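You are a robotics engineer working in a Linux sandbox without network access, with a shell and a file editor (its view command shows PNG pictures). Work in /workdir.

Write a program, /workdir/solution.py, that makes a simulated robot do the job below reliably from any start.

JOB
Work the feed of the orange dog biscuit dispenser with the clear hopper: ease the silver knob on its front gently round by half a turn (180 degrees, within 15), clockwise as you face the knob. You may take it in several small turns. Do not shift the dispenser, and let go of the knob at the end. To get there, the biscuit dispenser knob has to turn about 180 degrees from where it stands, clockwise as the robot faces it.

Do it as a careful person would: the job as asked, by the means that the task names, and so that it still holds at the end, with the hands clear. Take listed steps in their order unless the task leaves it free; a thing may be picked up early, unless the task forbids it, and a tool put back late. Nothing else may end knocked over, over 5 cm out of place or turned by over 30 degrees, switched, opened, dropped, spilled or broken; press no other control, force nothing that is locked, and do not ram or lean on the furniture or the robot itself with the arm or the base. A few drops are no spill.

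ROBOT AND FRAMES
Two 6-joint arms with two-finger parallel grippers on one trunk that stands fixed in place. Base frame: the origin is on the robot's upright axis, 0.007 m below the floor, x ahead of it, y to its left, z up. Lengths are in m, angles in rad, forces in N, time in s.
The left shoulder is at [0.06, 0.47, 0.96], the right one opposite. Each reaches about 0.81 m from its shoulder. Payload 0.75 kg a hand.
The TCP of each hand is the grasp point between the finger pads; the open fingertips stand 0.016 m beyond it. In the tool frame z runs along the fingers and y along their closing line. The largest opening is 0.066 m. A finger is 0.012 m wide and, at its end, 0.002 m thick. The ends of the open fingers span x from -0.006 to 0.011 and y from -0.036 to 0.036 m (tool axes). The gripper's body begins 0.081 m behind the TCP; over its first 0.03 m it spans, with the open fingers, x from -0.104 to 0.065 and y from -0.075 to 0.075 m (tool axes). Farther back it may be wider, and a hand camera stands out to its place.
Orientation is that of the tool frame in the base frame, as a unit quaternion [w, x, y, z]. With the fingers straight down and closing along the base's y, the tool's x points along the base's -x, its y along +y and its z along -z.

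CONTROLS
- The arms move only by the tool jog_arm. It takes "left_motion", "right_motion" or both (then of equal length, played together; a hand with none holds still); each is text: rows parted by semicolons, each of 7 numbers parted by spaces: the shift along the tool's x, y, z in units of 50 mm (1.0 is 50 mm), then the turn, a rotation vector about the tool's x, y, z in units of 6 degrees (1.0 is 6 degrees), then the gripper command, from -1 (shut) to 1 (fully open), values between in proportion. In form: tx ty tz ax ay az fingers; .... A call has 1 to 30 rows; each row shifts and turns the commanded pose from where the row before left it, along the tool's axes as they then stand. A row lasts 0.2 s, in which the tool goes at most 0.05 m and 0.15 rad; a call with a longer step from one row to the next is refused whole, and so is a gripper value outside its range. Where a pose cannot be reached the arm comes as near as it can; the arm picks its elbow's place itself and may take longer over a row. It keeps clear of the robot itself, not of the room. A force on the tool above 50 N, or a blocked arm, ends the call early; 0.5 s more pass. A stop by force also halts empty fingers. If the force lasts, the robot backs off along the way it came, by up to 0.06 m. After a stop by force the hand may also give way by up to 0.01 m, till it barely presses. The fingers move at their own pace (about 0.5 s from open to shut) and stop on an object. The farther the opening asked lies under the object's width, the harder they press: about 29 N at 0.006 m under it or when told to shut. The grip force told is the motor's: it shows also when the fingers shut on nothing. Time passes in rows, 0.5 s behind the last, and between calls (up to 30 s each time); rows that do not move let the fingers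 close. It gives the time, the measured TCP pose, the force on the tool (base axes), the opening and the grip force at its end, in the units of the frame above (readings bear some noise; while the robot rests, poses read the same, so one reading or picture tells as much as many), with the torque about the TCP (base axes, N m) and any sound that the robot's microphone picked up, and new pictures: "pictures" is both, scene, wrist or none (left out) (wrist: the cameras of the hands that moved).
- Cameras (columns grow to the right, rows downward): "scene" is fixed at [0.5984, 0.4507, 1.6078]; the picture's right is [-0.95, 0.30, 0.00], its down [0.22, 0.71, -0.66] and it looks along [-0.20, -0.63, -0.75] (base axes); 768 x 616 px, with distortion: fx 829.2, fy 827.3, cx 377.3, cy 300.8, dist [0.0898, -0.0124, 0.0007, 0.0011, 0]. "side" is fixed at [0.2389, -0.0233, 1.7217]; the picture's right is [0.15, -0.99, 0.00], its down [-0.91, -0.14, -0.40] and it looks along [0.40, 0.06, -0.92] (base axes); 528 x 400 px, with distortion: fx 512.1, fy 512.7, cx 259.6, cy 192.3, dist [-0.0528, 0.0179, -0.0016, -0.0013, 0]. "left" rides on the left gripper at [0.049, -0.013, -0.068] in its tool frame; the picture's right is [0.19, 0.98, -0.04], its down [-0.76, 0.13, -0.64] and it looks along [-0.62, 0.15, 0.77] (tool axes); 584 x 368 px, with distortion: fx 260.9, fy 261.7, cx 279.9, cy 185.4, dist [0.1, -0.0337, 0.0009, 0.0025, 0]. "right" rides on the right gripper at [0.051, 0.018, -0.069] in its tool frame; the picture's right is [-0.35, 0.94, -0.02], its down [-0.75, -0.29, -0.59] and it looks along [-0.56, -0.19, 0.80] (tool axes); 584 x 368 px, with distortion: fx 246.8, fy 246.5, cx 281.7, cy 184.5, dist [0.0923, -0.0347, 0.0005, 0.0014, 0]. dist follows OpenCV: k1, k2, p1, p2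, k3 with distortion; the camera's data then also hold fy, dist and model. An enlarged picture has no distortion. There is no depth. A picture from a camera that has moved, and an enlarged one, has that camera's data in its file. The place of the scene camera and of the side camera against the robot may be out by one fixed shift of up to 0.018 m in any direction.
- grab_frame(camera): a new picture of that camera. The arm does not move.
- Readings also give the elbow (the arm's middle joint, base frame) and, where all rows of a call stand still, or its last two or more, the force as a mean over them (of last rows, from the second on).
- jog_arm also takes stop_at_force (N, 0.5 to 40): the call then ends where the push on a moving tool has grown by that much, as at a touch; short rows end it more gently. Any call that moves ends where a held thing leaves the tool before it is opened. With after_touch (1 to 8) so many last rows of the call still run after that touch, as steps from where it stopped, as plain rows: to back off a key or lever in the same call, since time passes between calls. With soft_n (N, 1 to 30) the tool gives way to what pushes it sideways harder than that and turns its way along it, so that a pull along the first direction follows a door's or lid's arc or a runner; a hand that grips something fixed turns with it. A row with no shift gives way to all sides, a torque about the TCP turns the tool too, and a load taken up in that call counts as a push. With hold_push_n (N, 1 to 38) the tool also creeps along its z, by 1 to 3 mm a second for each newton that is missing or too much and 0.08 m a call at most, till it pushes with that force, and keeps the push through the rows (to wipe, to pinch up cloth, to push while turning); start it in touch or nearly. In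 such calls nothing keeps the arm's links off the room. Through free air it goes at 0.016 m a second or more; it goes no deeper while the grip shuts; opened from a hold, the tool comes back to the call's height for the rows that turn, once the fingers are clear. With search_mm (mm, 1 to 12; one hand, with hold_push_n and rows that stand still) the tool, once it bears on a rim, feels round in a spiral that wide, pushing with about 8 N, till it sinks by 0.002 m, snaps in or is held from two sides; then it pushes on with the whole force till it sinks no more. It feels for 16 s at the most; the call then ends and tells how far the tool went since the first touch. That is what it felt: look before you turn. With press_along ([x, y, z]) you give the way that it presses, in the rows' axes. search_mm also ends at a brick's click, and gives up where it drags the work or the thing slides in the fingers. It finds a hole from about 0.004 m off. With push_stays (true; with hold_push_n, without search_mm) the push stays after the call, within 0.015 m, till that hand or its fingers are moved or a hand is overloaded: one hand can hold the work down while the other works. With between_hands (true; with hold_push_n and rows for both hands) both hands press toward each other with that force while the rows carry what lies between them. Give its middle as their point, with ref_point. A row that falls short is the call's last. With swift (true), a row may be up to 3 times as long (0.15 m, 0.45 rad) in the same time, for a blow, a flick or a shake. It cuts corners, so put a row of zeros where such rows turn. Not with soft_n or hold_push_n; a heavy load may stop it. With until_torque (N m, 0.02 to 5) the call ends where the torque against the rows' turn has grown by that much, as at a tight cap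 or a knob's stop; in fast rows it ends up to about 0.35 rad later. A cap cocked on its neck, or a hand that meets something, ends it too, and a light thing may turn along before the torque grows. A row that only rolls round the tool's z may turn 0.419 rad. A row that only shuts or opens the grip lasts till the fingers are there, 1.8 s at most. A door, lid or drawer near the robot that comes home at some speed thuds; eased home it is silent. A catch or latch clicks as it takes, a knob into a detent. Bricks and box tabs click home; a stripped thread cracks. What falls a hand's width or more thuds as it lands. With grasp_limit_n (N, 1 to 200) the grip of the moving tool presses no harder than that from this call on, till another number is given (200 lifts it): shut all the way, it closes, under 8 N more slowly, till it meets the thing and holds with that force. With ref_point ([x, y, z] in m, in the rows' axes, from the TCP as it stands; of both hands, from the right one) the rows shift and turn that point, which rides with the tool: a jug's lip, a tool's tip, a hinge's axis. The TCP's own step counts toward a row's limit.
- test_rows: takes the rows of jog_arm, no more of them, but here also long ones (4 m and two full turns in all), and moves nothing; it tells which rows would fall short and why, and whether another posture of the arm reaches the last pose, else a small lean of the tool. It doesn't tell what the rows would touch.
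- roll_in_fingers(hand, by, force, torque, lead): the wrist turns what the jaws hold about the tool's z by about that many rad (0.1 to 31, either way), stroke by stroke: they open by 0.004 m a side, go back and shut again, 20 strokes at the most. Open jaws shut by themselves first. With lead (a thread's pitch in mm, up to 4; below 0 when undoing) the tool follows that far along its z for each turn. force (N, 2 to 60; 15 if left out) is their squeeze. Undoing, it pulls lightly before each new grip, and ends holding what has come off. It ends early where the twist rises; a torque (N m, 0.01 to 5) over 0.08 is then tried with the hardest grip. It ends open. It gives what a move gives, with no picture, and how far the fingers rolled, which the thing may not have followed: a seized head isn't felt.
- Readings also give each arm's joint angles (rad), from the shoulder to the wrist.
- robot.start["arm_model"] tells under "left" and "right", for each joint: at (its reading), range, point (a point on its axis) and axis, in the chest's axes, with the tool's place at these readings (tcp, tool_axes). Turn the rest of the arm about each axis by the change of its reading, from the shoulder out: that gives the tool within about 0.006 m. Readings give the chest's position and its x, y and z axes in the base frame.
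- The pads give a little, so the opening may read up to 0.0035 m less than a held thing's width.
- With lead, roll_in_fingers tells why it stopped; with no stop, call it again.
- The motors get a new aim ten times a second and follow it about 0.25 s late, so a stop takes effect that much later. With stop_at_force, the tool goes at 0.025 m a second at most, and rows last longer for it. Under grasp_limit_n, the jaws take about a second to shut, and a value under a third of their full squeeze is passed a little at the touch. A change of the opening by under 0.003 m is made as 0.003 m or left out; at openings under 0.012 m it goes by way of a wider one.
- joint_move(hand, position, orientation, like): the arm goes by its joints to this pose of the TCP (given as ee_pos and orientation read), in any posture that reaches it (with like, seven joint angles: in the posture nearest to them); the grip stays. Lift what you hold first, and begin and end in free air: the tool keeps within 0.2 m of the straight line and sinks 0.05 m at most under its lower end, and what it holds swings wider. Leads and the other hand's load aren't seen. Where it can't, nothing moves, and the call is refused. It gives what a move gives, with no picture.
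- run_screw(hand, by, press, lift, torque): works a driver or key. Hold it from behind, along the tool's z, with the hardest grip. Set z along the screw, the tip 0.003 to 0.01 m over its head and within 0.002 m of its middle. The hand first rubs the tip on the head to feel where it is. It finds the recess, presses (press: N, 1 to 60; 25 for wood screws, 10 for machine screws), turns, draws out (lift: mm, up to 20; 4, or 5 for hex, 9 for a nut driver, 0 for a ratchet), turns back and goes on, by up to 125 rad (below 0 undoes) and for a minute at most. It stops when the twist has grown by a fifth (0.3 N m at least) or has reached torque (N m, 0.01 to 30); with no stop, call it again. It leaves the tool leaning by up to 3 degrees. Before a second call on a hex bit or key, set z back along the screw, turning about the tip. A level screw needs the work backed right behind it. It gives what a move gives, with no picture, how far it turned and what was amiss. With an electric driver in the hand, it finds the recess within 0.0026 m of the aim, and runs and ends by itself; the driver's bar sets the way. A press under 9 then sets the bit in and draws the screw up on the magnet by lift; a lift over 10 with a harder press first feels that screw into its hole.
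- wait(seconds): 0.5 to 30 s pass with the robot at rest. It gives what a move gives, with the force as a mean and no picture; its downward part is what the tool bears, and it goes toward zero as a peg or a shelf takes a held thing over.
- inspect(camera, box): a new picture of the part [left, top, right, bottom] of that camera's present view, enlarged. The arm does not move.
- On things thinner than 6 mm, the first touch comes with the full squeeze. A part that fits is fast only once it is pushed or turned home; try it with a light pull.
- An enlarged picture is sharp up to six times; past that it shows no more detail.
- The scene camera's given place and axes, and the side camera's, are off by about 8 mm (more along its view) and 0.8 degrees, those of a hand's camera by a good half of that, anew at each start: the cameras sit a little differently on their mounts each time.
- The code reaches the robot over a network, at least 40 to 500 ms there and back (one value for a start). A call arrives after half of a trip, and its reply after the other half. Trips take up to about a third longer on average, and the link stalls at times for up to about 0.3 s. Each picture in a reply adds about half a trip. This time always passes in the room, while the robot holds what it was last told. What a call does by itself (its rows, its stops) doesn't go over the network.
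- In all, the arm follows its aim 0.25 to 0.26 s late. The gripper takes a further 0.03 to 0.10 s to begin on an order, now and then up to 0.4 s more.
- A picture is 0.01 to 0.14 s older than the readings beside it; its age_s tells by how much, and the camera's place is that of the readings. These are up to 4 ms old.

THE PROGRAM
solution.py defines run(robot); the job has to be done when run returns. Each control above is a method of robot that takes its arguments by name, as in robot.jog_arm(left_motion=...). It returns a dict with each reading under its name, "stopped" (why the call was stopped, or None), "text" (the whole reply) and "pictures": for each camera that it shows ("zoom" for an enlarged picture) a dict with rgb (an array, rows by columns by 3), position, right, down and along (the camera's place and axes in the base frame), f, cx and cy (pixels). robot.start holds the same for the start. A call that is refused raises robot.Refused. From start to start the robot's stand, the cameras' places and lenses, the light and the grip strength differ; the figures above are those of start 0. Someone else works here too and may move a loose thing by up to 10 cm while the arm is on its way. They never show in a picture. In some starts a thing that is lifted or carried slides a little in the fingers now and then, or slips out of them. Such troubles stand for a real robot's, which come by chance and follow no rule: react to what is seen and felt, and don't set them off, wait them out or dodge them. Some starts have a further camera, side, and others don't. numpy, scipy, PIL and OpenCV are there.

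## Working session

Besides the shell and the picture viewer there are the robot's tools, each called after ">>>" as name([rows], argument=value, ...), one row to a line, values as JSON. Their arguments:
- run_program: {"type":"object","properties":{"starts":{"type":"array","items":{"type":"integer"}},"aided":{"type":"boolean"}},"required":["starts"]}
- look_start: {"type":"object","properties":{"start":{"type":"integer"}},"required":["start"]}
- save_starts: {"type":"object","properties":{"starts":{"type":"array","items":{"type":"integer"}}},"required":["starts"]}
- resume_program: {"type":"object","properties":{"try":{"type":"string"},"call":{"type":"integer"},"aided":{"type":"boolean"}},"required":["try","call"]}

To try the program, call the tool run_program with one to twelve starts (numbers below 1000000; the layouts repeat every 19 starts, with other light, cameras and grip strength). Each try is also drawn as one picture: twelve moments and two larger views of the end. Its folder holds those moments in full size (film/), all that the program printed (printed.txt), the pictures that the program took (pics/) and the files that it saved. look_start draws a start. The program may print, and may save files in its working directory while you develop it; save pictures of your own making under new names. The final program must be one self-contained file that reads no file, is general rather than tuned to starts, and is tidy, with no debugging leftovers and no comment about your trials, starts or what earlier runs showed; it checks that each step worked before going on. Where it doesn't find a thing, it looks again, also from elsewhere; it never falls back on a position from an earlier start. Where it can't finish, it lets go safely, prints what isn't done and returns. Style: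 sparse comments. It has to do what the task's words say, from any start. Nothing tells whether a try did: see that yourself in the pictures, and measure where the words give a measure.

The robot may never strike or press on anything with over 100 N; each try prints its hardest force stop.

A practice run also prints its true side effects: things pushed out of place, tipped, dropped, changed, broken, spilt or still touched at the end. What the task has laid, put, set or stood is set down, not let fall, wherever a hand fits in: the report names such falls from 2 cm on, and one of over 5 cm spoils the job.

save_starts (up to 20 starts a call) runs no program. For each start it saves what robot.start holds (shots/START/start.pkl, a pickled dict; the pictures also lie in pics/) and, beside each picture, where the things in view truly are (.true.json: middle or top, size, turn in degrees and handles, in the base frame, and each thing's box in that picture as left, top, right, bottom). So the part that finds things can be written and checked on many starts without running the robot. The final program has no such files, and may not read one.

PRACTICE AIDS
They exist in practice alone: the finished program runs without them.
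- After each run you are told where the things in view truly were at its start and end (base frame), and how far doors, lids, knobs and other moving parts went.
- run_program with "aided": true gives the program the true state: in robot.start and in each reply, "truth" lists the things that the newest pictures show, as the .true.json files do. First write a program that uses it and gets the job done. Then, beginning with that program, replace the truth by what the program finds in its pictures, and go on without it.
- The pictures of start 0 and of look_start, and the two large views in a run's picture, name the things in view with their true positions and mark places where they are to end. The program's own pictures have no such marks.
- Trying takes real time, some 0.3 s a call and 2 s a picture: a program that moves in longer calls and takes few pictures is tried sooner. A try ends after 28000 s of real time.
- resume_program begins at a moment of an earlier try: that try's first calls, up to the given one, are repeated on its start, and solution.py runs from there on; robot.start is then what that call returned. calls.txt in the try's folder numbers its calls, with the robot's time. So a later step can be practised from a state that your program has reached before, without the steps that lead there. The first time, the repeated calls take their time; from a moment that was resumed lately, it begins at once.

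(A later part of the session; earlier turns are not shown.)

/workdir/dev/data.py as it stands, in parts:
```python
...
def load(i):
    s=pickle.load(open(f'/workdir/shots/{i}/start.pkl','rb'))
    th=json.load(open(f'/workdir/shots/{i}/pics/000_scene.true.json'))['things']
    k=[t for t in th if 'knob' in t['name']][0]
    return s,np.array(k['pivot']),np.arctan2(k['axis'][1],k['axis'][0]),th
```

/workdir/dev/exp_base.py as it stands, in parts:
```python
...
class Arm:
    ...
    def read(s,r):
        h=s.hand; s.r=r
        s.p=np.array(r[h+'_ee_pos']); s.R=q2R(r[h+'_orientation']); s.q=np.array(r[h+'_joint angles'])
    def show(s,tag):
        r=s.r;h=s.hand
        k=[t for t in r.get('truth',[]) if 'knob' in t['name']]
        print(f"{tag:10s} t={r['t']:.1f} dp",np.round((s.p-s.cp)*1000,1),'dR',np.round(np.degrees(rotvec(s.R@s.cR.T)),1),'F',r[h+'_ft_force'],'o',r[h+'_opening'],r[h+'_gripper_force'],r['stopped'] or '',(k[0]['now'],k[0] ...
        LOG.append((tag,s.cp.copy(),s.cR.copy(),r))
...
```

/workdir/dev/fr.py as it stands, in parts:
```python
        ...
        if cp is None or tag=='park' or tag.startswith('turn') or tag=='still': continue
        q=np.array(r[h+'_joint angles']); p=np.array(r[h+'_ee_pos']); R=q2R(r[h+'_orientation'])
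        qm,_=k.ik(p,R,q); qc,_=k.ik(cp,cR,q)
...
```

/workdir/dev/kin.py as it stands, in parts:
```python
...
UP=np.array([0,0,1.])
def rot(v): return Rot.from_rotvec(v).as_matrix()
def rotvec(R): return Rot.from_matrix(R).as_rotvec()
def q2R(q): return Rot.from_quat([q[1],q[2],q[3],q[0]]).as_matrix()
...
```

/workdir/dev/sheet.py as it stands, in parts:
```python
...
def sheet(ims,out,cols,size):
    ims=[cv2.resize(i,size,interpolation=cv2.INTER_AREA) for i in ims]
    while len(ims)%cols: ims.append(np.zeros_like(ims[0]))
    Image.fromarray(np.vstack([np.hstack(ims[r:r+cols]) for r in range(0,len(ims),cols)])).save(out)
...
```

View /workdir/v/s.png

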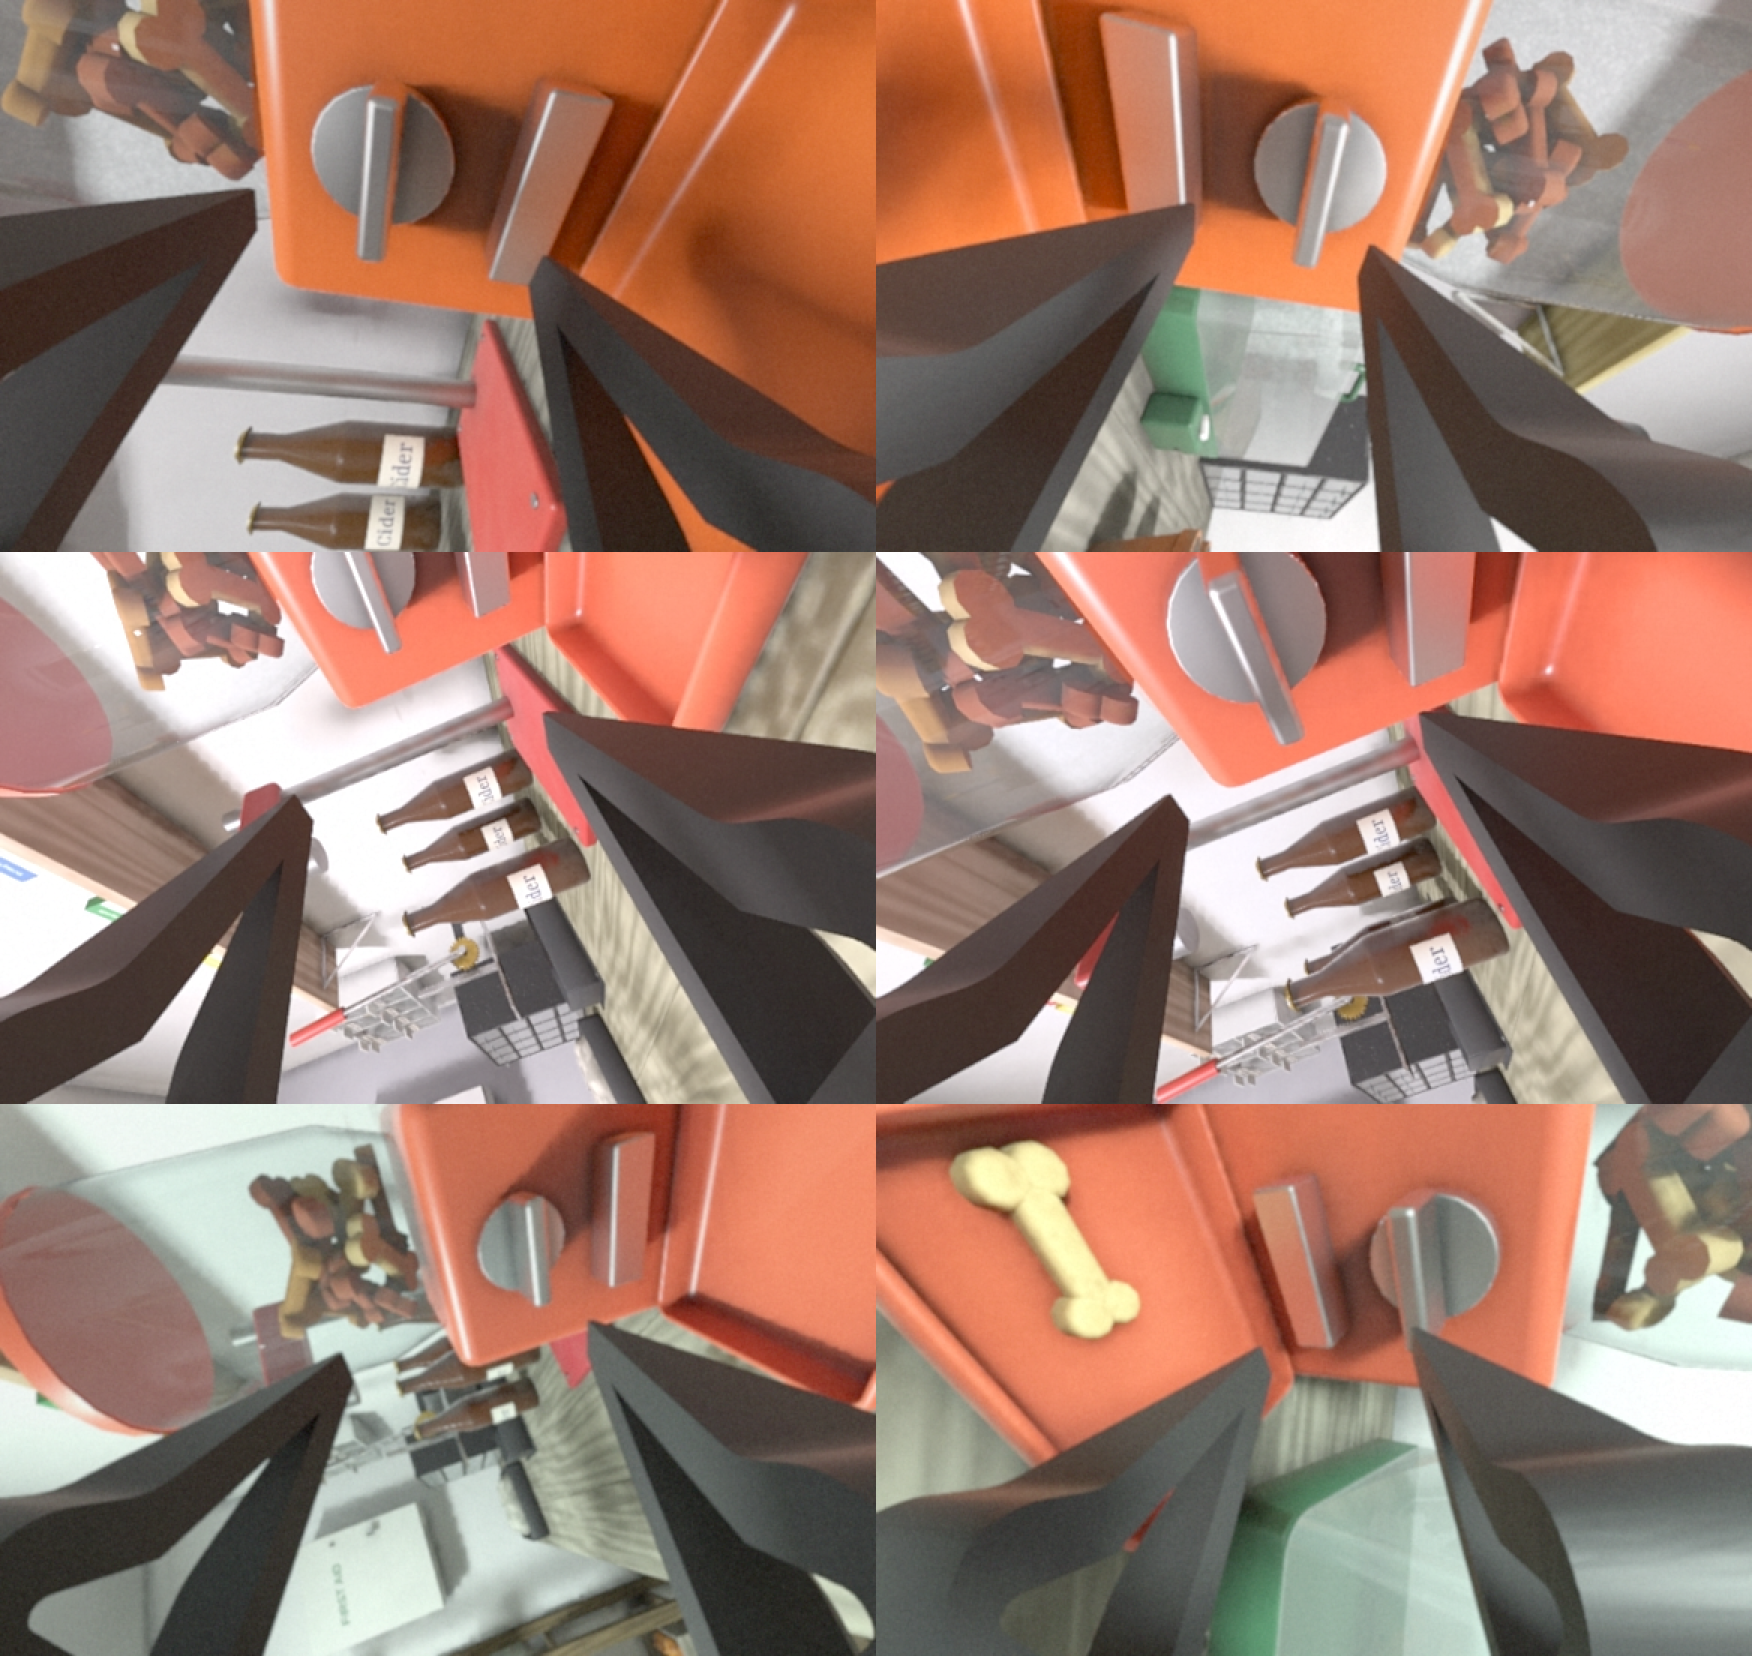

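```bash
cd /workdir/dev; cat > vis.py <<'EOF'
import cv2, numpy as np
from scipy.ndimage import map_coordinates
from kin import *
def unit(v): return v/np.linalg.norm(v,axis=-1,keepdims=True)
class View:
    def __init__(s,pic):
        s.pos=np.array(pic['position'],float)
        s.R=Rot.from_matrix(np.array([pic['right'],pic['down'],pic['along']]).T).as_matrix()
        s.f=np.array([pic['f'],pic.get('fy',pic['f'])]); s.c=np.array([pic['cx'],pic['cy']])
        s.dist=np.array(pic.get('dist',np.zeros(5)),float)
        s.rgb=pic['rgb']; s.size=np.array(s.rgb.shape[1::-1])
        im=cv2.GaussianBlur(s.rgb.astype(np.float32),(0,0),0.8)
        r,g,b=im.transpose(2,0,1)
        s.orange=(r-(g+b)/2)/(r+15)
        s.light=np.log(im.max(2)+20)
    def project(s,P):
        d=(P-s.pos)@s.R
        x,y=np.moveaxis(d[...,:2]/np.maximum(d[...,2:],1e-3),-1,0)
        k1,k2,p1,p2,k3=s.dist
        r2=np.minimum(x*x+y*y,2.5); k=1+r2*(k1+r2*(k2+r2*k3))
        return np.stack([x*k+2*p1*x*y+p2*(r2+2*x*x),y*k+p1*(r2+2*y*y)+2*p2*x*y],-1)*s.f+s.c
    def inside(s,uv,m=2): return ((uv>=m)&(uv<=s.size-1-m)).all(-1)
def sample(im,uv): return map_coordinates(im,[uv[...,1],uv[...,0]],order=1,mode='nearest')
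def box_outline(lo,hi,r,eye,step,trim=0.003):
    lo=np.array(lo)+r; hi=np.array(hi)-r; out=[]
    for k in range(3):
        i,j=(k+1)%3,(k+2)%3
        for si in (-1,1):
            for sj in (-1,1):
                c=np.zeros(3); c[i]=hi[i] if si>0 else lo[i]; c[j]=hi[j] if sj>0 else lo[j]
                if (si*(eye-c)[i]>0)==(sj*(eye-c)[j]>0): continue
                t=np.eye(3)[k]; n=unit(np.cross(t,eye-c)); n*=np.sign(n[i]*si+n[j]*sj)
                L=hi[k]-lo[k]-2*trim
                if L<=0: continue
                for v in np.linspace(lo[k]+trim,hi[k]-trim,max(2,int(round(L/step)))): out.append([c+v*t+r*n,t,n])
    return np.array(out).reshape(-1,3,3)
def hit_box(lo,hi,eye,P):
    d=P-eye; d=np.where(np.abs(d)<1e-9,1e-9,d)
    a,b=(np.array(lo)-eye)/d,(np.array(hi)-eye)/d
    return np.minimum(a,b).max(-1)<np.maximum(a,b).min(-1)
def find_edges(im,uv,n,reach):
    s=np.arange(-reach-1,reach+1.01,0.5)
    v=sample(im,uv[:,None]+s[:,None]*n[:,None]); g=v[:,:-4]-v[:,4:]; s=s[2:-2]
    i=np.clip((g*(1-0.5*(s/reach)**2)).argmax(1),1,len(s)-2); k=np.arange(len(g))
    a,b,c=g[k,i-1],g[k,i],g[k,i+1]
    return s[i]+0.5*np.clip(0.5*(a-c)/np.minimum(a-2*b+c,-1e-6),-1,1),b
def normals(view,E):
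    uv=view.project(E[:,0]); t=unit(view.project(E[:,0]+1e-4*E[:,1])-uv); n=t[:,::-1]*[1,-1]
    return uv,n*np.sign(((view.project(E[:,0]+1e-4*E[:,2])-uv)*n).sum(1))[:,None]
def place(E,p,R):
    W=E@R.T; W[:,0]+=p; return W
EOF
cat > calib.py <<'EOF'
from vis import *; from data import *; from sheet import sheet
import sys
np.set_printoptions(precision=4,suppress=True,linewidth=200)
M=dict(bx0=0.002,bx1=0.135,by=0.07,bz=0.05,br=0.01,tx=-0.11,ty=0.07,tz=-0.093,dr=0.028,dx=-0.008,fx=-0.031,fy=0.028,fz=0.006,cx=-0.018,cy=0.035,cz0=-0.075,cz1=-0.055)
def parts(M):
    return dict(body=([M['bx0'],-M['by'],-0.115],[M['bx1'],M['by'],M['bz']],M['br']),tray=([M['tx'],-M['ty'],-0.115],[M['bx0'],M['ty'],M['tz']],0.003),
      fin=([M['fx'],-M['fy'],-M['fz']],[M['dx'],M['fy'],M['fz']],0.002),chute=([M['cx'],-M['cy'],M['cz0']],[M['bx0'],M['cy'],M['cz1']],0.002))
def allviews():
    V=[]
    s,pv,yaw,_=load(0)
    for r in pickle.load(open('../runs/003_start0/zooms.pkl','rb'))[1::2]: V.append((View(r['pictures']['zoom']),pv,yaw,'z'))
    for d,h in [('005_start8','left'),('006_start27','left'),('006_start9','right'),('006_start6','right')]:
        s,pv,yaw,_=load(int(d.split('start')[1]))
        for tag,_,_,r in pickle.load(open(f'../runs/{d}/log.pkl','rb')):
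            if tag.startswith('zoom') and d[:3]=='006': V.append((View(r['pictures']['zoom']),pv,yaw,'z'))
            if tag in('pre1','pre2','out') and not(tag=='out' and d[-1] in'97'): V.append((View(r['pictures'][h]),pv,yaw,'w'))
    return V
def draw(v,W,sc=1,col=(0,255,255),im=None):
    if im is None: im=cv2.resize(v.rgb,None,fx=sc,fy=sc,interpolation=cv2.INTER_CUBIC)
    for u in (v.project(W[:,0])+0.5)*sc-0.5:
        if abs(u).max()<5000: cv2.circle(im,tuple(np.round(u*8).astype(int)),9,col,-1,cv2.LINE_AA,3)
    return im
def ring(M,n=60):
    a=np.arange(n)*2*np.pi/n; N=np.c_[0*a,np.cos(a),np.sin(a)]
    return np.stack([N*M['dr']+[M['dx'],0,0],np.cross(N,[1,0,0]),N],1)
if __name__=='__main__':
    ims=[]
    for v,pv,yaw,k in allviews():
        if k!='z': continue
        R=rot(UP*yaw); eye=(v.pos-pv)@R
        E=np.vstack([box_outline(*b,eye,0.004) for b in parts(M).values()]+[ring(M)])
        ims.append(draw(v,place(E,pv,R)))
    sheet(ims,'../v/s.png',4,(480,384))
EOF
python3 calib.py
```

```text
(no output)
```

View /workdir/v/s.png

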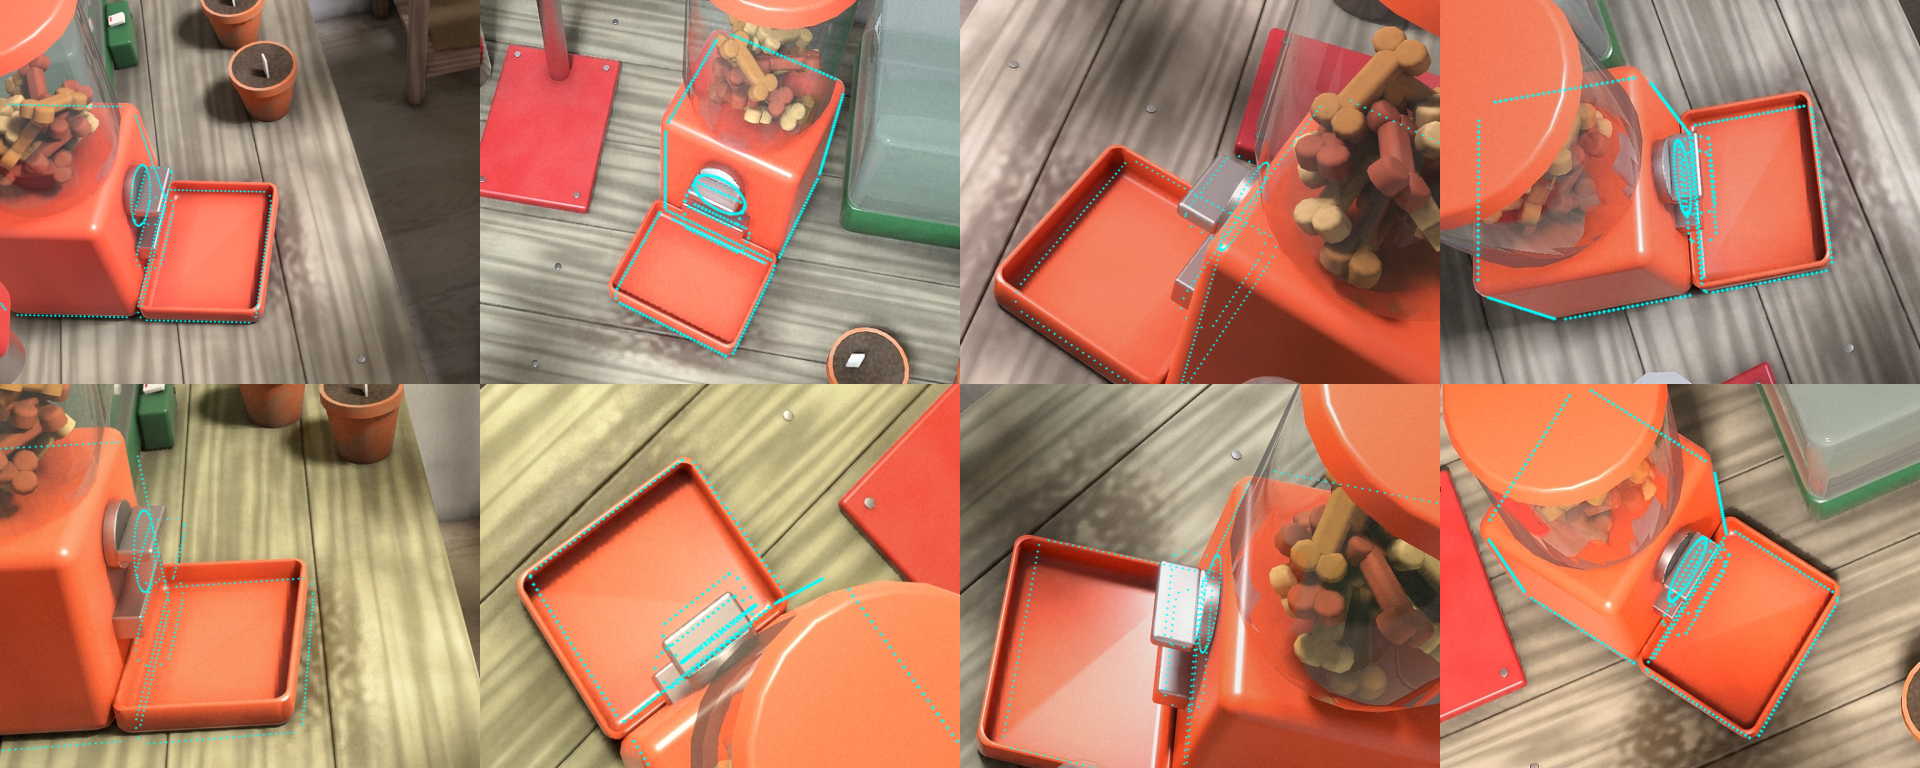

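```bash
cd /workdir/dev; cat > calib2.py <<'EOF'
from calib import *
import vis
M.update(bx0=0.006,tx=-0.1148,bx1=0.128)
def bo(lo,hi,r,eye,eye0,lo0,hi0,n=14,trim=0.004):
    lo=np.array(lo)+r; hi=np.array(hi)-r; out=[]
    for k in range(3):
        i,j=(k+1)%3,(k+2)%3
        for si in (-1,1):
            for sj in (-1,1):
                c=np.zeros(3); c[i]=hi[i] if si>0 else lo[i]; c[j]=hi[j] if sj>0 else lo[j]
                c0=np.zeros(3); c0[i]=hi0[i] if si>0 else lo0[i]; c0[j]=hi0[j] if sj>0 else lo0[j]
                if (si*(eye0-c0)[i]>0)==(sj*(eye0-c0)[j]>0): continue
                if hi0[k]-lo0[k]<2*trim+0.004: continue
                t=np.eye(3)[k]; nn=unit(np.cross(t,eye-c)); nn*=np.sign(nn[i]*si+nn[j]*sj)
                v=np.linspace(lo[k]+trim,hi[k]-trim,n)[:,None]
                out.append(np.stack([c+v*t+r*nn,t+0*v,nn+0*v],1))
    return np.vstack(out)
def edges(M,eye,M0,eye0,kind,mask=False):
    P=parts(M);P0=parts(M0); Es=[];ok=[];lab=[]
    for name in P:
        r0=P0[name][2]
        E=bo(*P[name],eye,eye0,np.array(P0[name][0])+r0,np.array(P0[name][1])-r0,trim=0.012 if name=='tray' else 0.003)
        if mask:
            out=E[:,0]+0.004*E[:,2]; on=lambda n,X=out:hit_box(P[n][0],P[n][1],eye,X)
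            if name in('body','tray'):
                m=~on('body')&~on('tray')&~on('fin')
                m&=~(hit_box([0.005,-0.065,0.05],[0.13,0.065,0.24],eye,out)&((E[:,0,0]>0.02)|(eye[0]>-0.02)))
            else:
                m=(on('body')|on('tray'))&(E[:,0,0]<P[name][1][0]-0.004)
                if name=='chute': m&=~on('fin')&(eye[0]<-0.02)
                else:
                    d=out-eye; X=eye+d*((M['dx']-eye[0])/d[:,:1]); m&=np.hypot(X[:,1],X[:,2])>M['dr']; m&=~on('chute')
            ok.append(m); lab+=[name]*len(E)
        if name in('fin','chute'): E[:,2]*=-1
        Es.append(E)
    E=ring(M)
    if mask: ok.append(~hit_box(np.array(P['fin'][0])-0.002,np.array(P['fin'][1])+0.002,eye,E[:,0])&(unit(eye)[0]<-0.2)); lab+=['disc']*len(E)
    E[:,2]*=-1; Es.append(E)
    return (np.vstack(Es),np.concatenate(ok),np.array(lab)) if mask else np.vstack(Es)
V=allviews(); keys=[k for k in M if k!='tx']; poses=[]
for v,pv,yaw,k in V:
    R=rot(UP*yaw); eye=(v.pos-pv)@R; E,m,_=edges(M,eye,M,eye,k,True); best=(-1e9,)
    uv,n=normals(v,place(E[m],pv,R)); z=np.linalg.norm(eye); w=v.f[0]*0.003/z
    for dx in np.arange(-0.036,0.037,0.002):
        for dy in np.arange(-0.036,0.037,0.002):
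            d=v.R@[dx,dy,0]; u=v.project(place(E[m],pv+d,R)[:,0])
            sc=(np.clip(sample(v.orange,u-w*n)-sample(v.orange,u+w*n),0,0.3)*v.inside(u)).sum()
            if sc>best[0]: best=(sc,d)
    poses.append([pv+best[1],R])
for it,reach in enumerate([14,12,10,8,8,6,6,4,4,3,3,3]):
    rows=[];rs=[];nk=len(keys);N=nk+6*len(V);stat={};ims=[]
    for j,((v,pv,yaw,k),(p,R)) in enumerate(zip(V,poses)):
        eye=(v.pos-p)@R; E,m,lab=edges(M,eye,M,eye,k,True)
        uv,n=normals(v,place(E,p,R)); d,g=find_edges(v.orange,uv,n,reach)
        m&=v.inside(uv,6)&(g>0.07)&(np.minimum(sample(v.light,uv+4*n),sample(v.light,uv-4*n))>np.log(70))
        w=m/np.sqrt(1+(d/(reach/4))**2)
        def f(M2,p2,R2): return (v.project(place(edges(M2,(v.pos-p2)@R2,M,eye,k),p2,R2)[:,0])*n).sum(1)
        f0=f(M,p,R); J=np.zeros((len(E),N))
        for i,kk in enumerate(keys): J[:,i]=(f({**M,kk:M[kk]+1e-5},p,R)-f0)/1e-5
        for i in range(3):
            e=np.eye(3)[i]*1e-5; J[:,nk+6*j+i]=(f(M,p+e,R)-f0)/1e-5; J[:,nk+6*j+3+i]=(f(M,p,rot(e)@R)-f0)/1e-5
        rows.append(J*w[:,None]); rs.append(d*w)
        sg=np.r_[[0.012]*3,[0.012 if k=='z' else 0.05]*3]; A=np.zeros((6,N)); A[:,nk+6*j:nk+6*j+6]=np.diag(1/sg)
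        rows.append(A); rs.append(-np.r_[p-pv,rotvec(R@rot(-UP*yaw))]/sg)
        for l in set(lab): stat.setdefault(l,[]).extend(d[m&(lab==l)])
        if it==11:
            print(k,np.round((p-pv)*1000,1),np.round(np.degrees(rotvec(R@rot(-UP*yaw))),1),m.sum(),np.round(np.median(abs(d[m])),2))
            ims.append(draw(v,place(E[m],p,R)))
    A=np.zeros((nk,N)); A[:,:nk]=np.eye(nk)/0.005; rows.append(A); rs.append(np.zeros(nk))
    x=np.linalg.lstsq(np.vstack(rows),np.concatenate(rs),rcond=None)[0]
    for i,kk in enumerate(keys): M[kk]+=x[i]
    for j in range(len(V)): poses[j]=[poses[j][0]+x[nk+6*j:nk+6*j+3],rot(x[nk+6*j+3:nk+6*j+6])@poses[j][1]]
print({k:round(float(v),4) for k,v in M.items()}); print({str(k):(len(v),np.round(np.median(np.abs(v)),2)) for k,v in stat.items()})
sheet([ims[i] for i in (0,1,4,5,8,9,10,13,16)],'../v/s.png',3,(600,420))
EOF
time python3 calib2.py
```

```text
z [ 2.9 -6.5  1.6] [ 0.4  0.6 -0.1] 96 0.38
z [7.1 3.1 1.3] [0.9 1.1 0.7] 147 0.27
w [-3.6 -0.9  6.4] [-2.3  1.1 -0.1] 123 0.47
w [-3.4 -0.3  6.1] [-3.1  2.3 -2.2] 105 0.42
w [-3.7  1.9 -5.1] [-3.1  0.9 -1.4] 106 0.38
z [-11.5   4.8  -6.8] [0.9 0.8 0.3] 53 0.35
z [  3.9 -11.9  -3.8] [ 0.2 -1.2 -0.1] 122 0.36
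w [-2.2  3.2 -1.3] [-2.8  1.   1.1] 154 0.45
w [-9.8  3.2 -1.5] [-1.7  6.1  3.2] 96 0.69
z [ 9.2 -8.3 10. ] [-0.3  0.7 -1.1] 68 0.36
z [ 2.9 -6.4  5.8] [-0.5 -0.6 -0.2] 114 0.15
w [ -1.2 -24.1  -0.9] [-0.4  1.5 -6.7] 93 0.37
w [ -1.7 -20.4  -3.3] [-0.9  1.7 -4.5] 90 0.43
z [-17.5  10.  -40.8] [-2.1  0.7  0.5] 70 0.48
z [ 3.8  0.4 17.2] [ 0.3 -0.1 -1. ] 151 0.64
w [-4.2  6.5 -4.5] [-0.3 -1.1 -1.3] 129 0.5
w [-26.1 -17.8   7.3] [ 0.4 -6.8 -2.7] 38 1.42
w [ 2.   6.9 -9.6] [-2.  -0.5 -0.4] 140 0.5
{'bx0': 0.0055, 'bx1': 0.1348, 'by': 0.0771, 'bz': 0.0431, 'br': 0.0117, 'tx': -0.1148, 'ty': 0.076, 'tz': -0.0917, 'dr': 0.0238, 'dx': -0.0046, 'fx': -0.027, 'fy': 0.024, 'fz': 0.0037, 'cx': -0.0168, 'cy': 0.0341, 'cz0': -0.0647, 'cz1': -0.0464}
{'fin': (389, np.float64(0.45)), 'disc': (416, np.float64(0.38)), 'tray': (362, np.float64(0.28)), 'chute': (606, np.float64(0.65)), 'body': (122, np.float64(0.39))}
real	0m13.307s
user	0m14.454s
sys	0m0.191s
```

View /workdir/v/s.png

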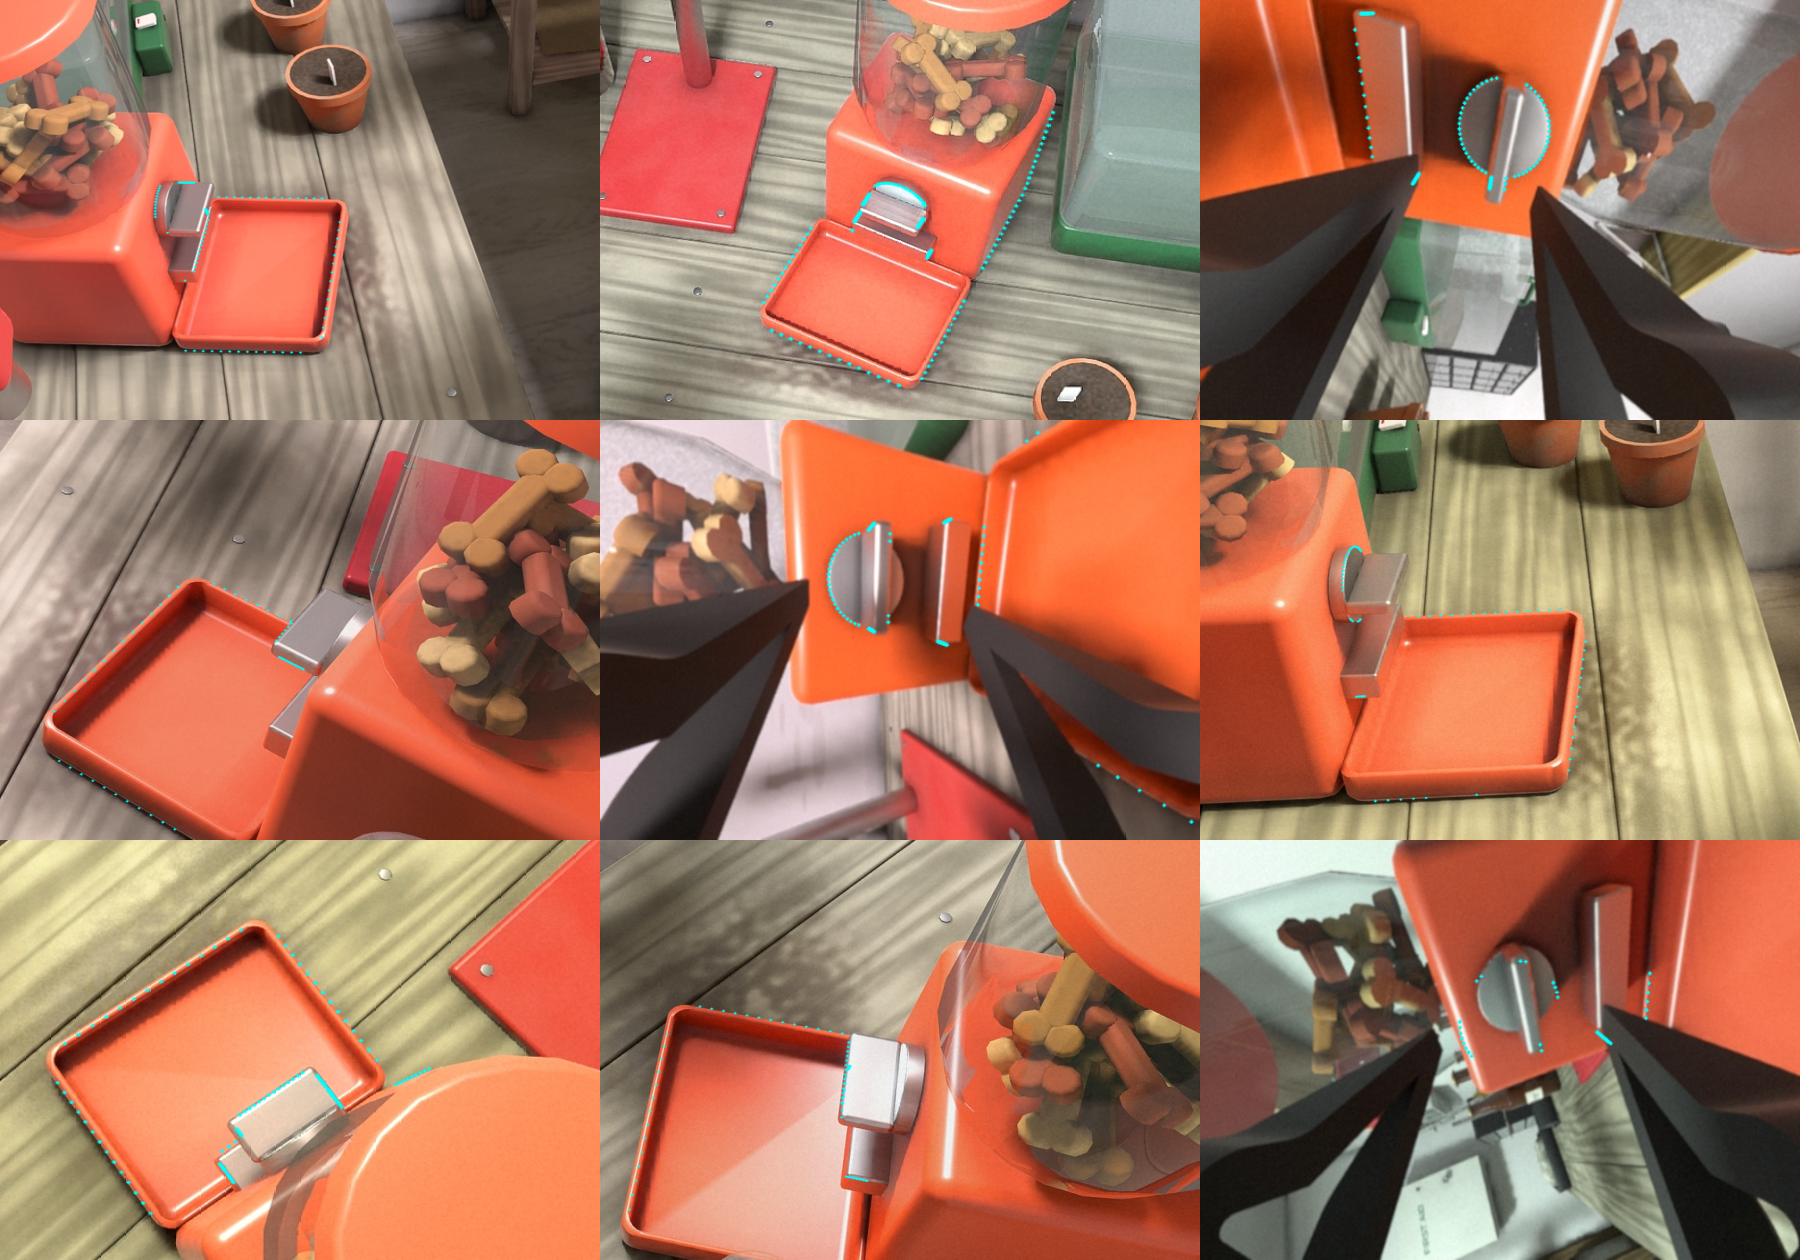

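```bash
cd /workdir/dev; python3 - <<'EOF'
s=open('calib2.py').read()
s=s.replace("m=~on('body')&~on('tray')&~on('fin')","m=~on('body' if name=='tray' else 'tray')&~on('fin')")
s=s.replace("M.update(bx0=0.006,tx=-0.1148,bx1=0.128)","M.update(bx0=0.005,tx=-0.1148,bx1=0.14,by=0.072,ty=0.075,dr=0.026,dx=-0.005,fx=-0.029,fy=0.026,cz0=-0.068,cz1=-0.05)")
s=s.replace("ims.append(draw(v,place(E[m],p,R)))","ims.append(draw(v,place(E[m],p,R),im=draw(v,place(E[m0],p,R),col=(0,0,255))))")
s=s.replace("        m&=v.inside(uv,6)","        m0=m.copy(); m&=v.inside(uv,6)")
s=s.replace("keys=[k for k in M if k!='tx']","keys=list(M)")
open('calib2.py','w').write(s)
EOF
python3 calib2.py
```

```text
z [-5.5 -6.1 -2. ] [ 0.3  0.2 -0.3] 96 0.34
z [ 7.4  3.5 -3.1] [0.8 0.7 0.4] 164 0.25
w [-3.8  0.1  6.6] [-2.6  2.4 -0.9] 141 0.41
w [-4.6  0.5  6.1] [-2.7  1.7 -0.3] 127 0.55
w [-5.   1.6 -5.1] [-3.2  0.8 -0.5] 126 0.37
z [-12.8   6.9  -8.2] [0.5 0.6 0.4] 52 0.39
z [  2.8 -10.7  -3.8] [ 0.1 -1.3  0.6] 139 0.49
w [-0.6  1.9 -2.7] [-2.1  2.7  0.8] 158 0.48
w [-2.5  1.7 -2.6] [-2.2  2.2  1.1] 127 0.4
z [  7.6 -11.2   7.4] [-0.2  0.1 -1.1] 78 0.36
z [ 1.8 -6.2  2.2] [-0.2 -0.7 -0.1] 116 0.24
w [ -0.7 -22.7  -0.8] [-0.6  2.1 -4.1] 114 0.37
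w [ -2.6 -19.3  -3.1] [-0.8  2.2 -4.1] 112 0.42
z [-13.2  -3.8  -1. ] [-2.2 -3.5  0.2] 64 0.35
z [ 7.  -0.5  1.9] [-0.2  0.5 -0.4] 179 0.42
w [-4.2  8.6 -6.1] [-1.4 -0.4 -0.1] 136 0.47
w [-2.7 12.5 -6.2] [-2.2  0.4  0.6] 97 0.54
w [  3.    6.9 -11. ] [-2.8  0.1 -0.2] 127 0.88
{'bx0': 0.0064, 'bx1': 0.1393, 'by': 0.0771, 'bz': 0.0479, 'br': 0.0152, 'tx': -0.1139, 'ty': 0.0762, 'tz': -0.0911, 'dr': 0.0241, 'dx': -0.002, 'fx': -0.0257, 'fy': 0.0247, 'fz': 0.0039, 'cx': -0.0133, 'cy': 0.0346, 'cz0': -0.0659, 'cz1': -0.0471}
{'body': (338, np.float64(0.47)), 'tray': (364, np.float64(0.3)), 'disc': (454, np.float64(0.38)), 'chute': (585, np.float64(0.65)), 'fin': (412, np.float64(0.38))}
```

View /workdir/v/s.png

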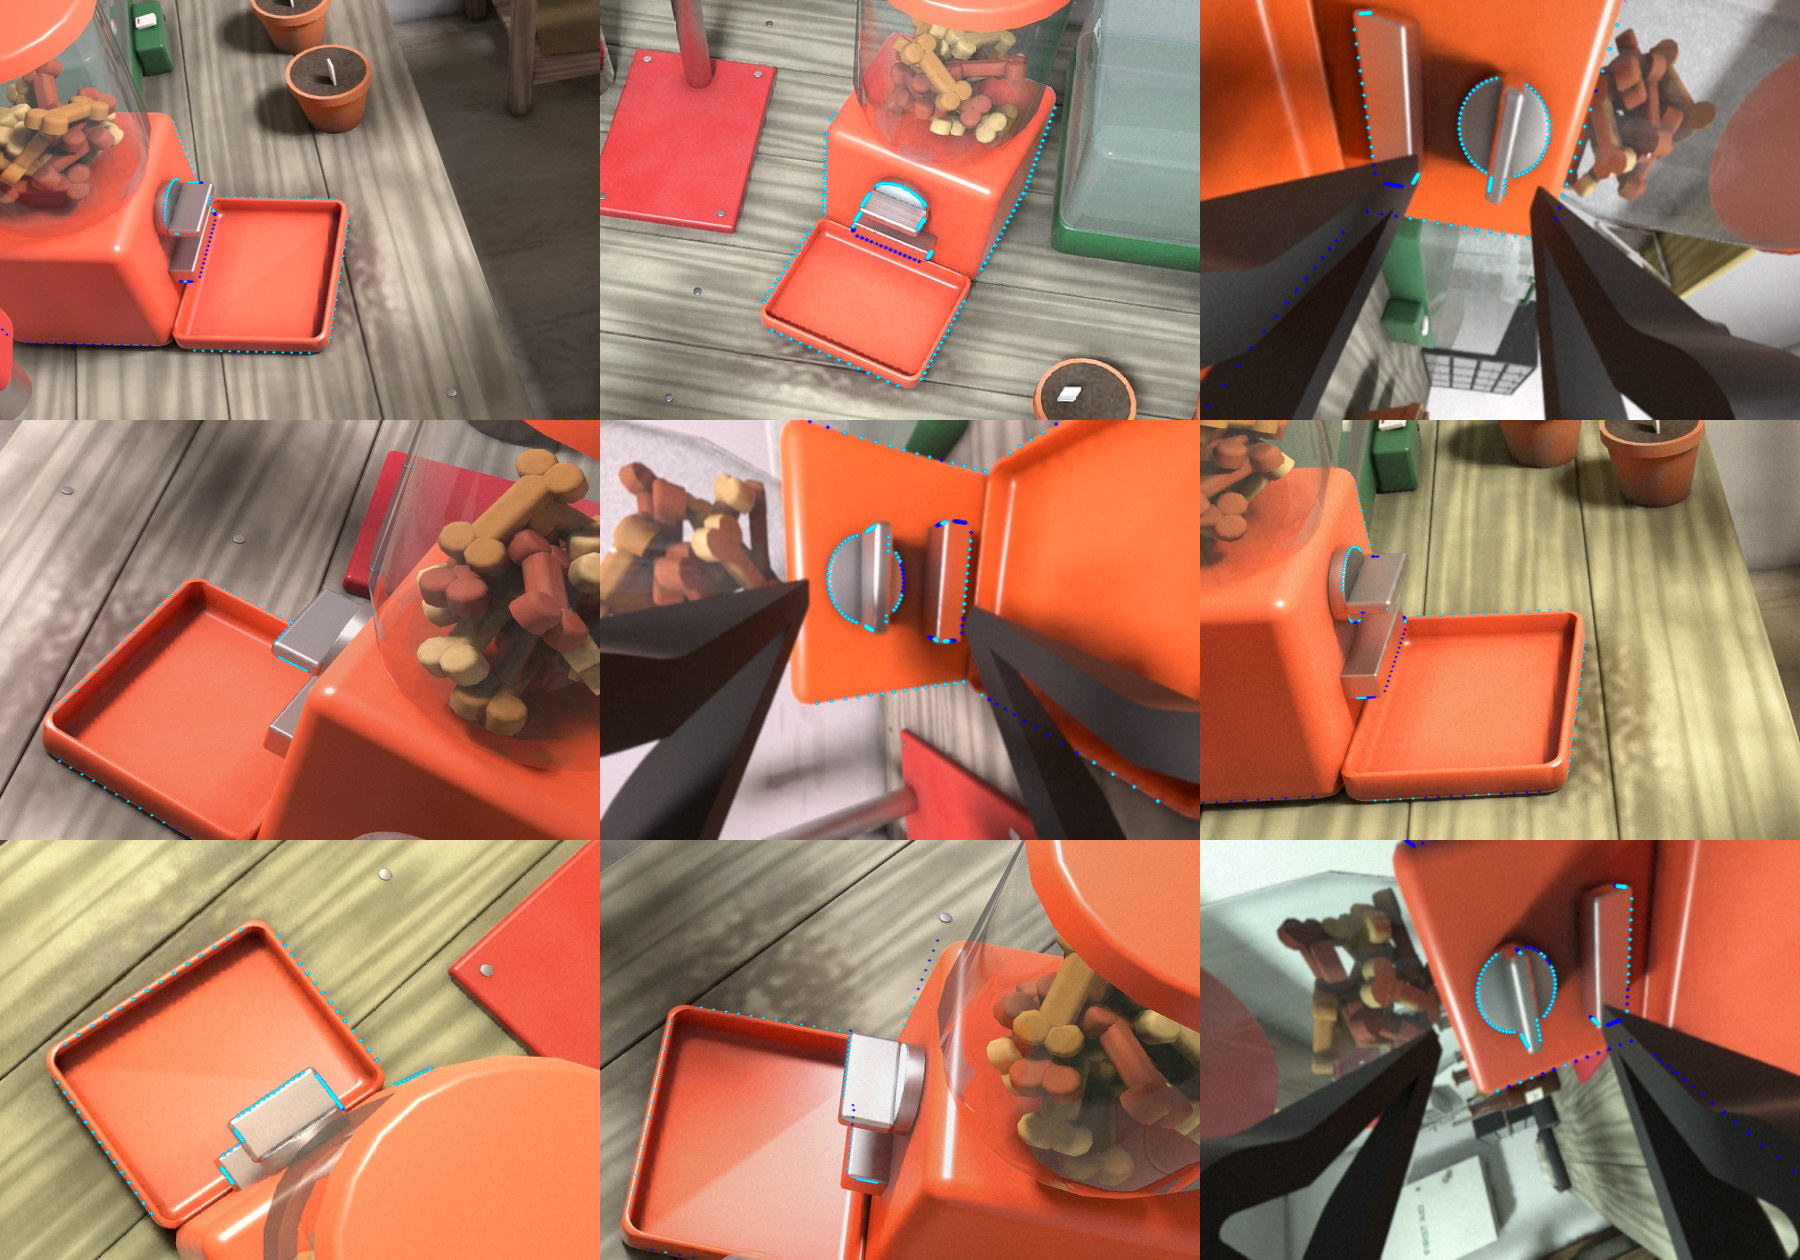

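```bash
cd /workdir/dev; python3 - <<'EOF'
s=open('vis.py').read()
s=s.replace("        s.light=","        s.chroma=(r-(g+b)/2)/(cv2.GaussianBlur(r,(0,0),8)+15)\n        s.grey=im.max(2)/(cv2.GaussianBlur(im.max(2),(0,0),10)+20)\n        s.light=")
open('vis.py','w').write(s)
s=open('calib2.py').read()
s=s.replace("find_edges(v.orange,uv,n,reach)","find_edges(v.orange if reach>4 else v.chroma,uv,n,reach)").replace("np.log(70)","np.log(45)")
open('calib2.py','w').write(s)
EOF
python3 calib2.py | tail -2
cat > calibf.py <<'EOF'
from calib import *
from itertools import combinations
F=dict(x0=-0.006,x1=0.006,t=0.002,xa=-0.012,xb=0.02,xc=0.02,tc=0.018,gi=0.0,gb=0.0)
ZB=-0.016
def verts(F,o,s):
    V=np.array([[F['x0'],F['gi'],.016],[F['x1'],F['gi'],.016],[F['x1'],F['t'],.016],[F['xa'],F['gb'],ZB],[F['xb'],F['gb'],ZB],[F['xc'],F['tc'],ZB]])
    return (V+[0,o/2,0])*[1,s,1]
def pairs(V,eye):
    out=[]
    for a,b in combinations(range(len(V)),2):
        if a>=3: continue
        n=unit(np.cross(V[a]-eye,V[b]-eye)); d=(V-eye)@n
        if d.max()<1e-7: out.append((a,b,1))
        elif d.min()>-1e-7: out.append((a,b,-1))
    return [(a,b,s,12 if b>=3 else 5) for a,b,s in out if np.linalg.norm(V[a]-V[b])>0.005]
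def fe(F,o,eye,pr):
    out=[]
    for s,ps in zip((-1,1),pr):
        V=verts(F,o,s)
        for a,b,sg,k in ps:
            n=sg*unit(np.cross(V[a]-eye,V[b]-eye)); f=((np.arange(k)+1)/(k+1))[:,None]
            out.append(np.stack([V[a]+f*(V[b]-V[a]),unit(V[b]-V[a])+0*f,-n+0*f],1))
    return np.vstack(out)
def toolview(r,h):
    v=View(r['pictures'][h]); p=np.array(r[h+'_ee_pos']); R=q2R(r[h+'_orientation']); v.pos=(v.pos-p)@R; v.R=R.T@v.R; v.o=r[h+'_opening']; v.orange=v.chroma=None; return v
G=[[toolview(load(i)[0],h)] for i in range(40) for h in('left','right')]
for d,h in [('004_start8','left'),('005_start8','left'),('006_start27','left'),('006_start9','right'),('006_start6','right')]:
    G.append([toolview(r,h) for tag,_,_,r in pickle.load(open(f'../runs/{d}/log.pkl','rb')) if tag in('pre1','pre2','out','in')])
poses=[]
for g in G:
    v=g[0]; E=fe(F,v.o,v.pos,[pairs(verts(F,v.o,s),v.pos) for s in(-1,1)]); uv,n=normals(v,E)
    D=np.mgrid[-7:8,-7:8,-7:8].reshape(3,-1).T*0.002; u=v.project(E[None,:,0]+D[:,None])
    sc=np.clip(sample(v.light,u-4*n)-sample(v.light,u+4*n),-0.3,0.6).mean(1)-0.3*np.clip(sample(v.light,u+4*n)-np.log(90),0,1).mean(1)
    poses.append([D[sc.argmax()],np.eye(3)])
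keys=list(F); R_=[14,12,10,8,8,6,6,4,4,3,3,3]
for it,reach in enumerate(R_):
    nk=len(keys);N=nk+6*len(G);H=np.zeros((N,N));B=np.zeros(N);ims=[];med=[]
    for j,(g_,(p,R)) in enumerate(zip(G,poses)):
        idx=np.r_[:nk,nk+6*j:nk+6*j+6]
        for v in g_:
            eye=(v.pos-p)@R; pr=[pairs(verts(F,v.o,s),eye) for s in(-1,1)]; E=fe(F,v.o,eye,pr)
            uv,n=normals(v,place(E,p,R)); d,g=find_edges(v.light if reach>4 else v.grey,uv,n,reach)
            m=v.inside(uv,6)&(g>0.1); w=m/np.sqrt(1+(d/(reach/5))**2)*3
            f=lambda F2,p2,R2:(v.project(place(fe(F2,v.o,eye,pr),p2,R2)[:,0])*n).sum(1)
            f0=f(F,p,R); J=np.array([f({**F,k:F[k]+1e-5},p,R)-f0 for k in keys]+[f(F,p+e,R)-f0 for e in np.eye(3)*1e-5]+[f(F,p,rot(e)@R)-f0 for e in np.eye(3)*1e-5]).T/1e-5*w[:,None]
            H[np.ix_(idx,idx)]+=J.T@J; B[idx]+=J.T@(d*w); med.append((m&(abs(d)<1)).mean())
        if it==11 and j in(0,1,2,3,83,84): ims.append(draw(v,place(E,p,R)))
        sg=np.r_[[0.004]*3,[0.006]*3]; k=idx[nk:]; H[k,k]+=1/sg**2; B[k]-=np.r_[p,rotvec(R)]/sg**2
    H[range(nk),range(nk)]+=1/0.003**2
    for k,val in (('gi',0),): i=keys.index(k); H[i,i]+=1/0.0003**2; B[i]+=(val-F[k])/0.0003**2
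    x=np.linalg.solve(H,B)
    for i,k in enumerate(keys): F[k]+=x[i]
    for j in range(len(G)): poses[j]=[poses[j][0]+x[nk+6*j:nk+6*j+3],rot(x[nk+6*j+3:nk+6*j+6])@poses[j][1]]
print({k:round(float(v),4) for k,v in F.items()}); P=np.array([p for p,R in poses])*1000; A=np.degrees([rotvec(R) for p,R in poses])
print(P.mean(0),P.std(0),abs(P).max(0),A.mean(0),A.std(0)); print(P[-5:]); print(np.sort(med)[:30].round(2),np.median(med))
sheet(ims,'../v/s.png',3,(584,368))
EOF
time python3 calibf.py
```

```text
{'bx0': 0.0068, 'bx1': 0.1381, 'by': 0.0756, 'bz': 0.0452, 'br': 0.0115, 'tx': -0.1144, 'ty': 0.0752, 'tz': -0.09, 'dr': 0.0236, 'dx': -0.0023, 'fx': -0.0262, 'fy': 0.0246, 'fz': 0.0043, 'cx': -0.0144, 'cy': 0.0347, 'cz0': -0.0642, 'cz1': -0.0471}
{'disc': (442, np.float64(0.27)), 'body': (466, np.float64(0.33)), 'tray': (401, np.float64(0.22)), 'fin': (407, np.float64(0.32)), 'chute': (516, np.float64(0.75))}
{'x0': -0.0024, 'x1': 0.0075, 't': 0.0019, 'xa': -0.0136, 'xb': 0.017, 'xc': 0.0139, 'tc': 0.0161, 'gi': 0.0001, 'gb': 0.0032}
[-0.0187  0.1655  2.3639] [4.8389 3.5758 7.107 ] [17.5736  9.8828 30.2431] [0.0412 0.0052 0.0778] [0.353  0.3284 0.5934]
[[ 1.8733 -5.0098 -5.2307]
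 [ 1.7768 -5.3689 -5.0006]
 [ 1.4268  2.7143 -2.8457]
 [-2.182   2.0142  1.3047]
 [-0.0238 -0.0631 -2.1447]]
[0.29 0.31 0.34 0.41 0.41 0.43 0.43 0.45 0.47 0.48 0.48 0.5  0.5  0.5  0.5  0.52 0.55 0.57 0.57 0.59 0.59 0.59 0.6  0.6  0.62 0.64 0.64 0.66 0.66 0.66] 0.75
real	0m18.489s
user	0m17.160s
sys	0m0.627s
```

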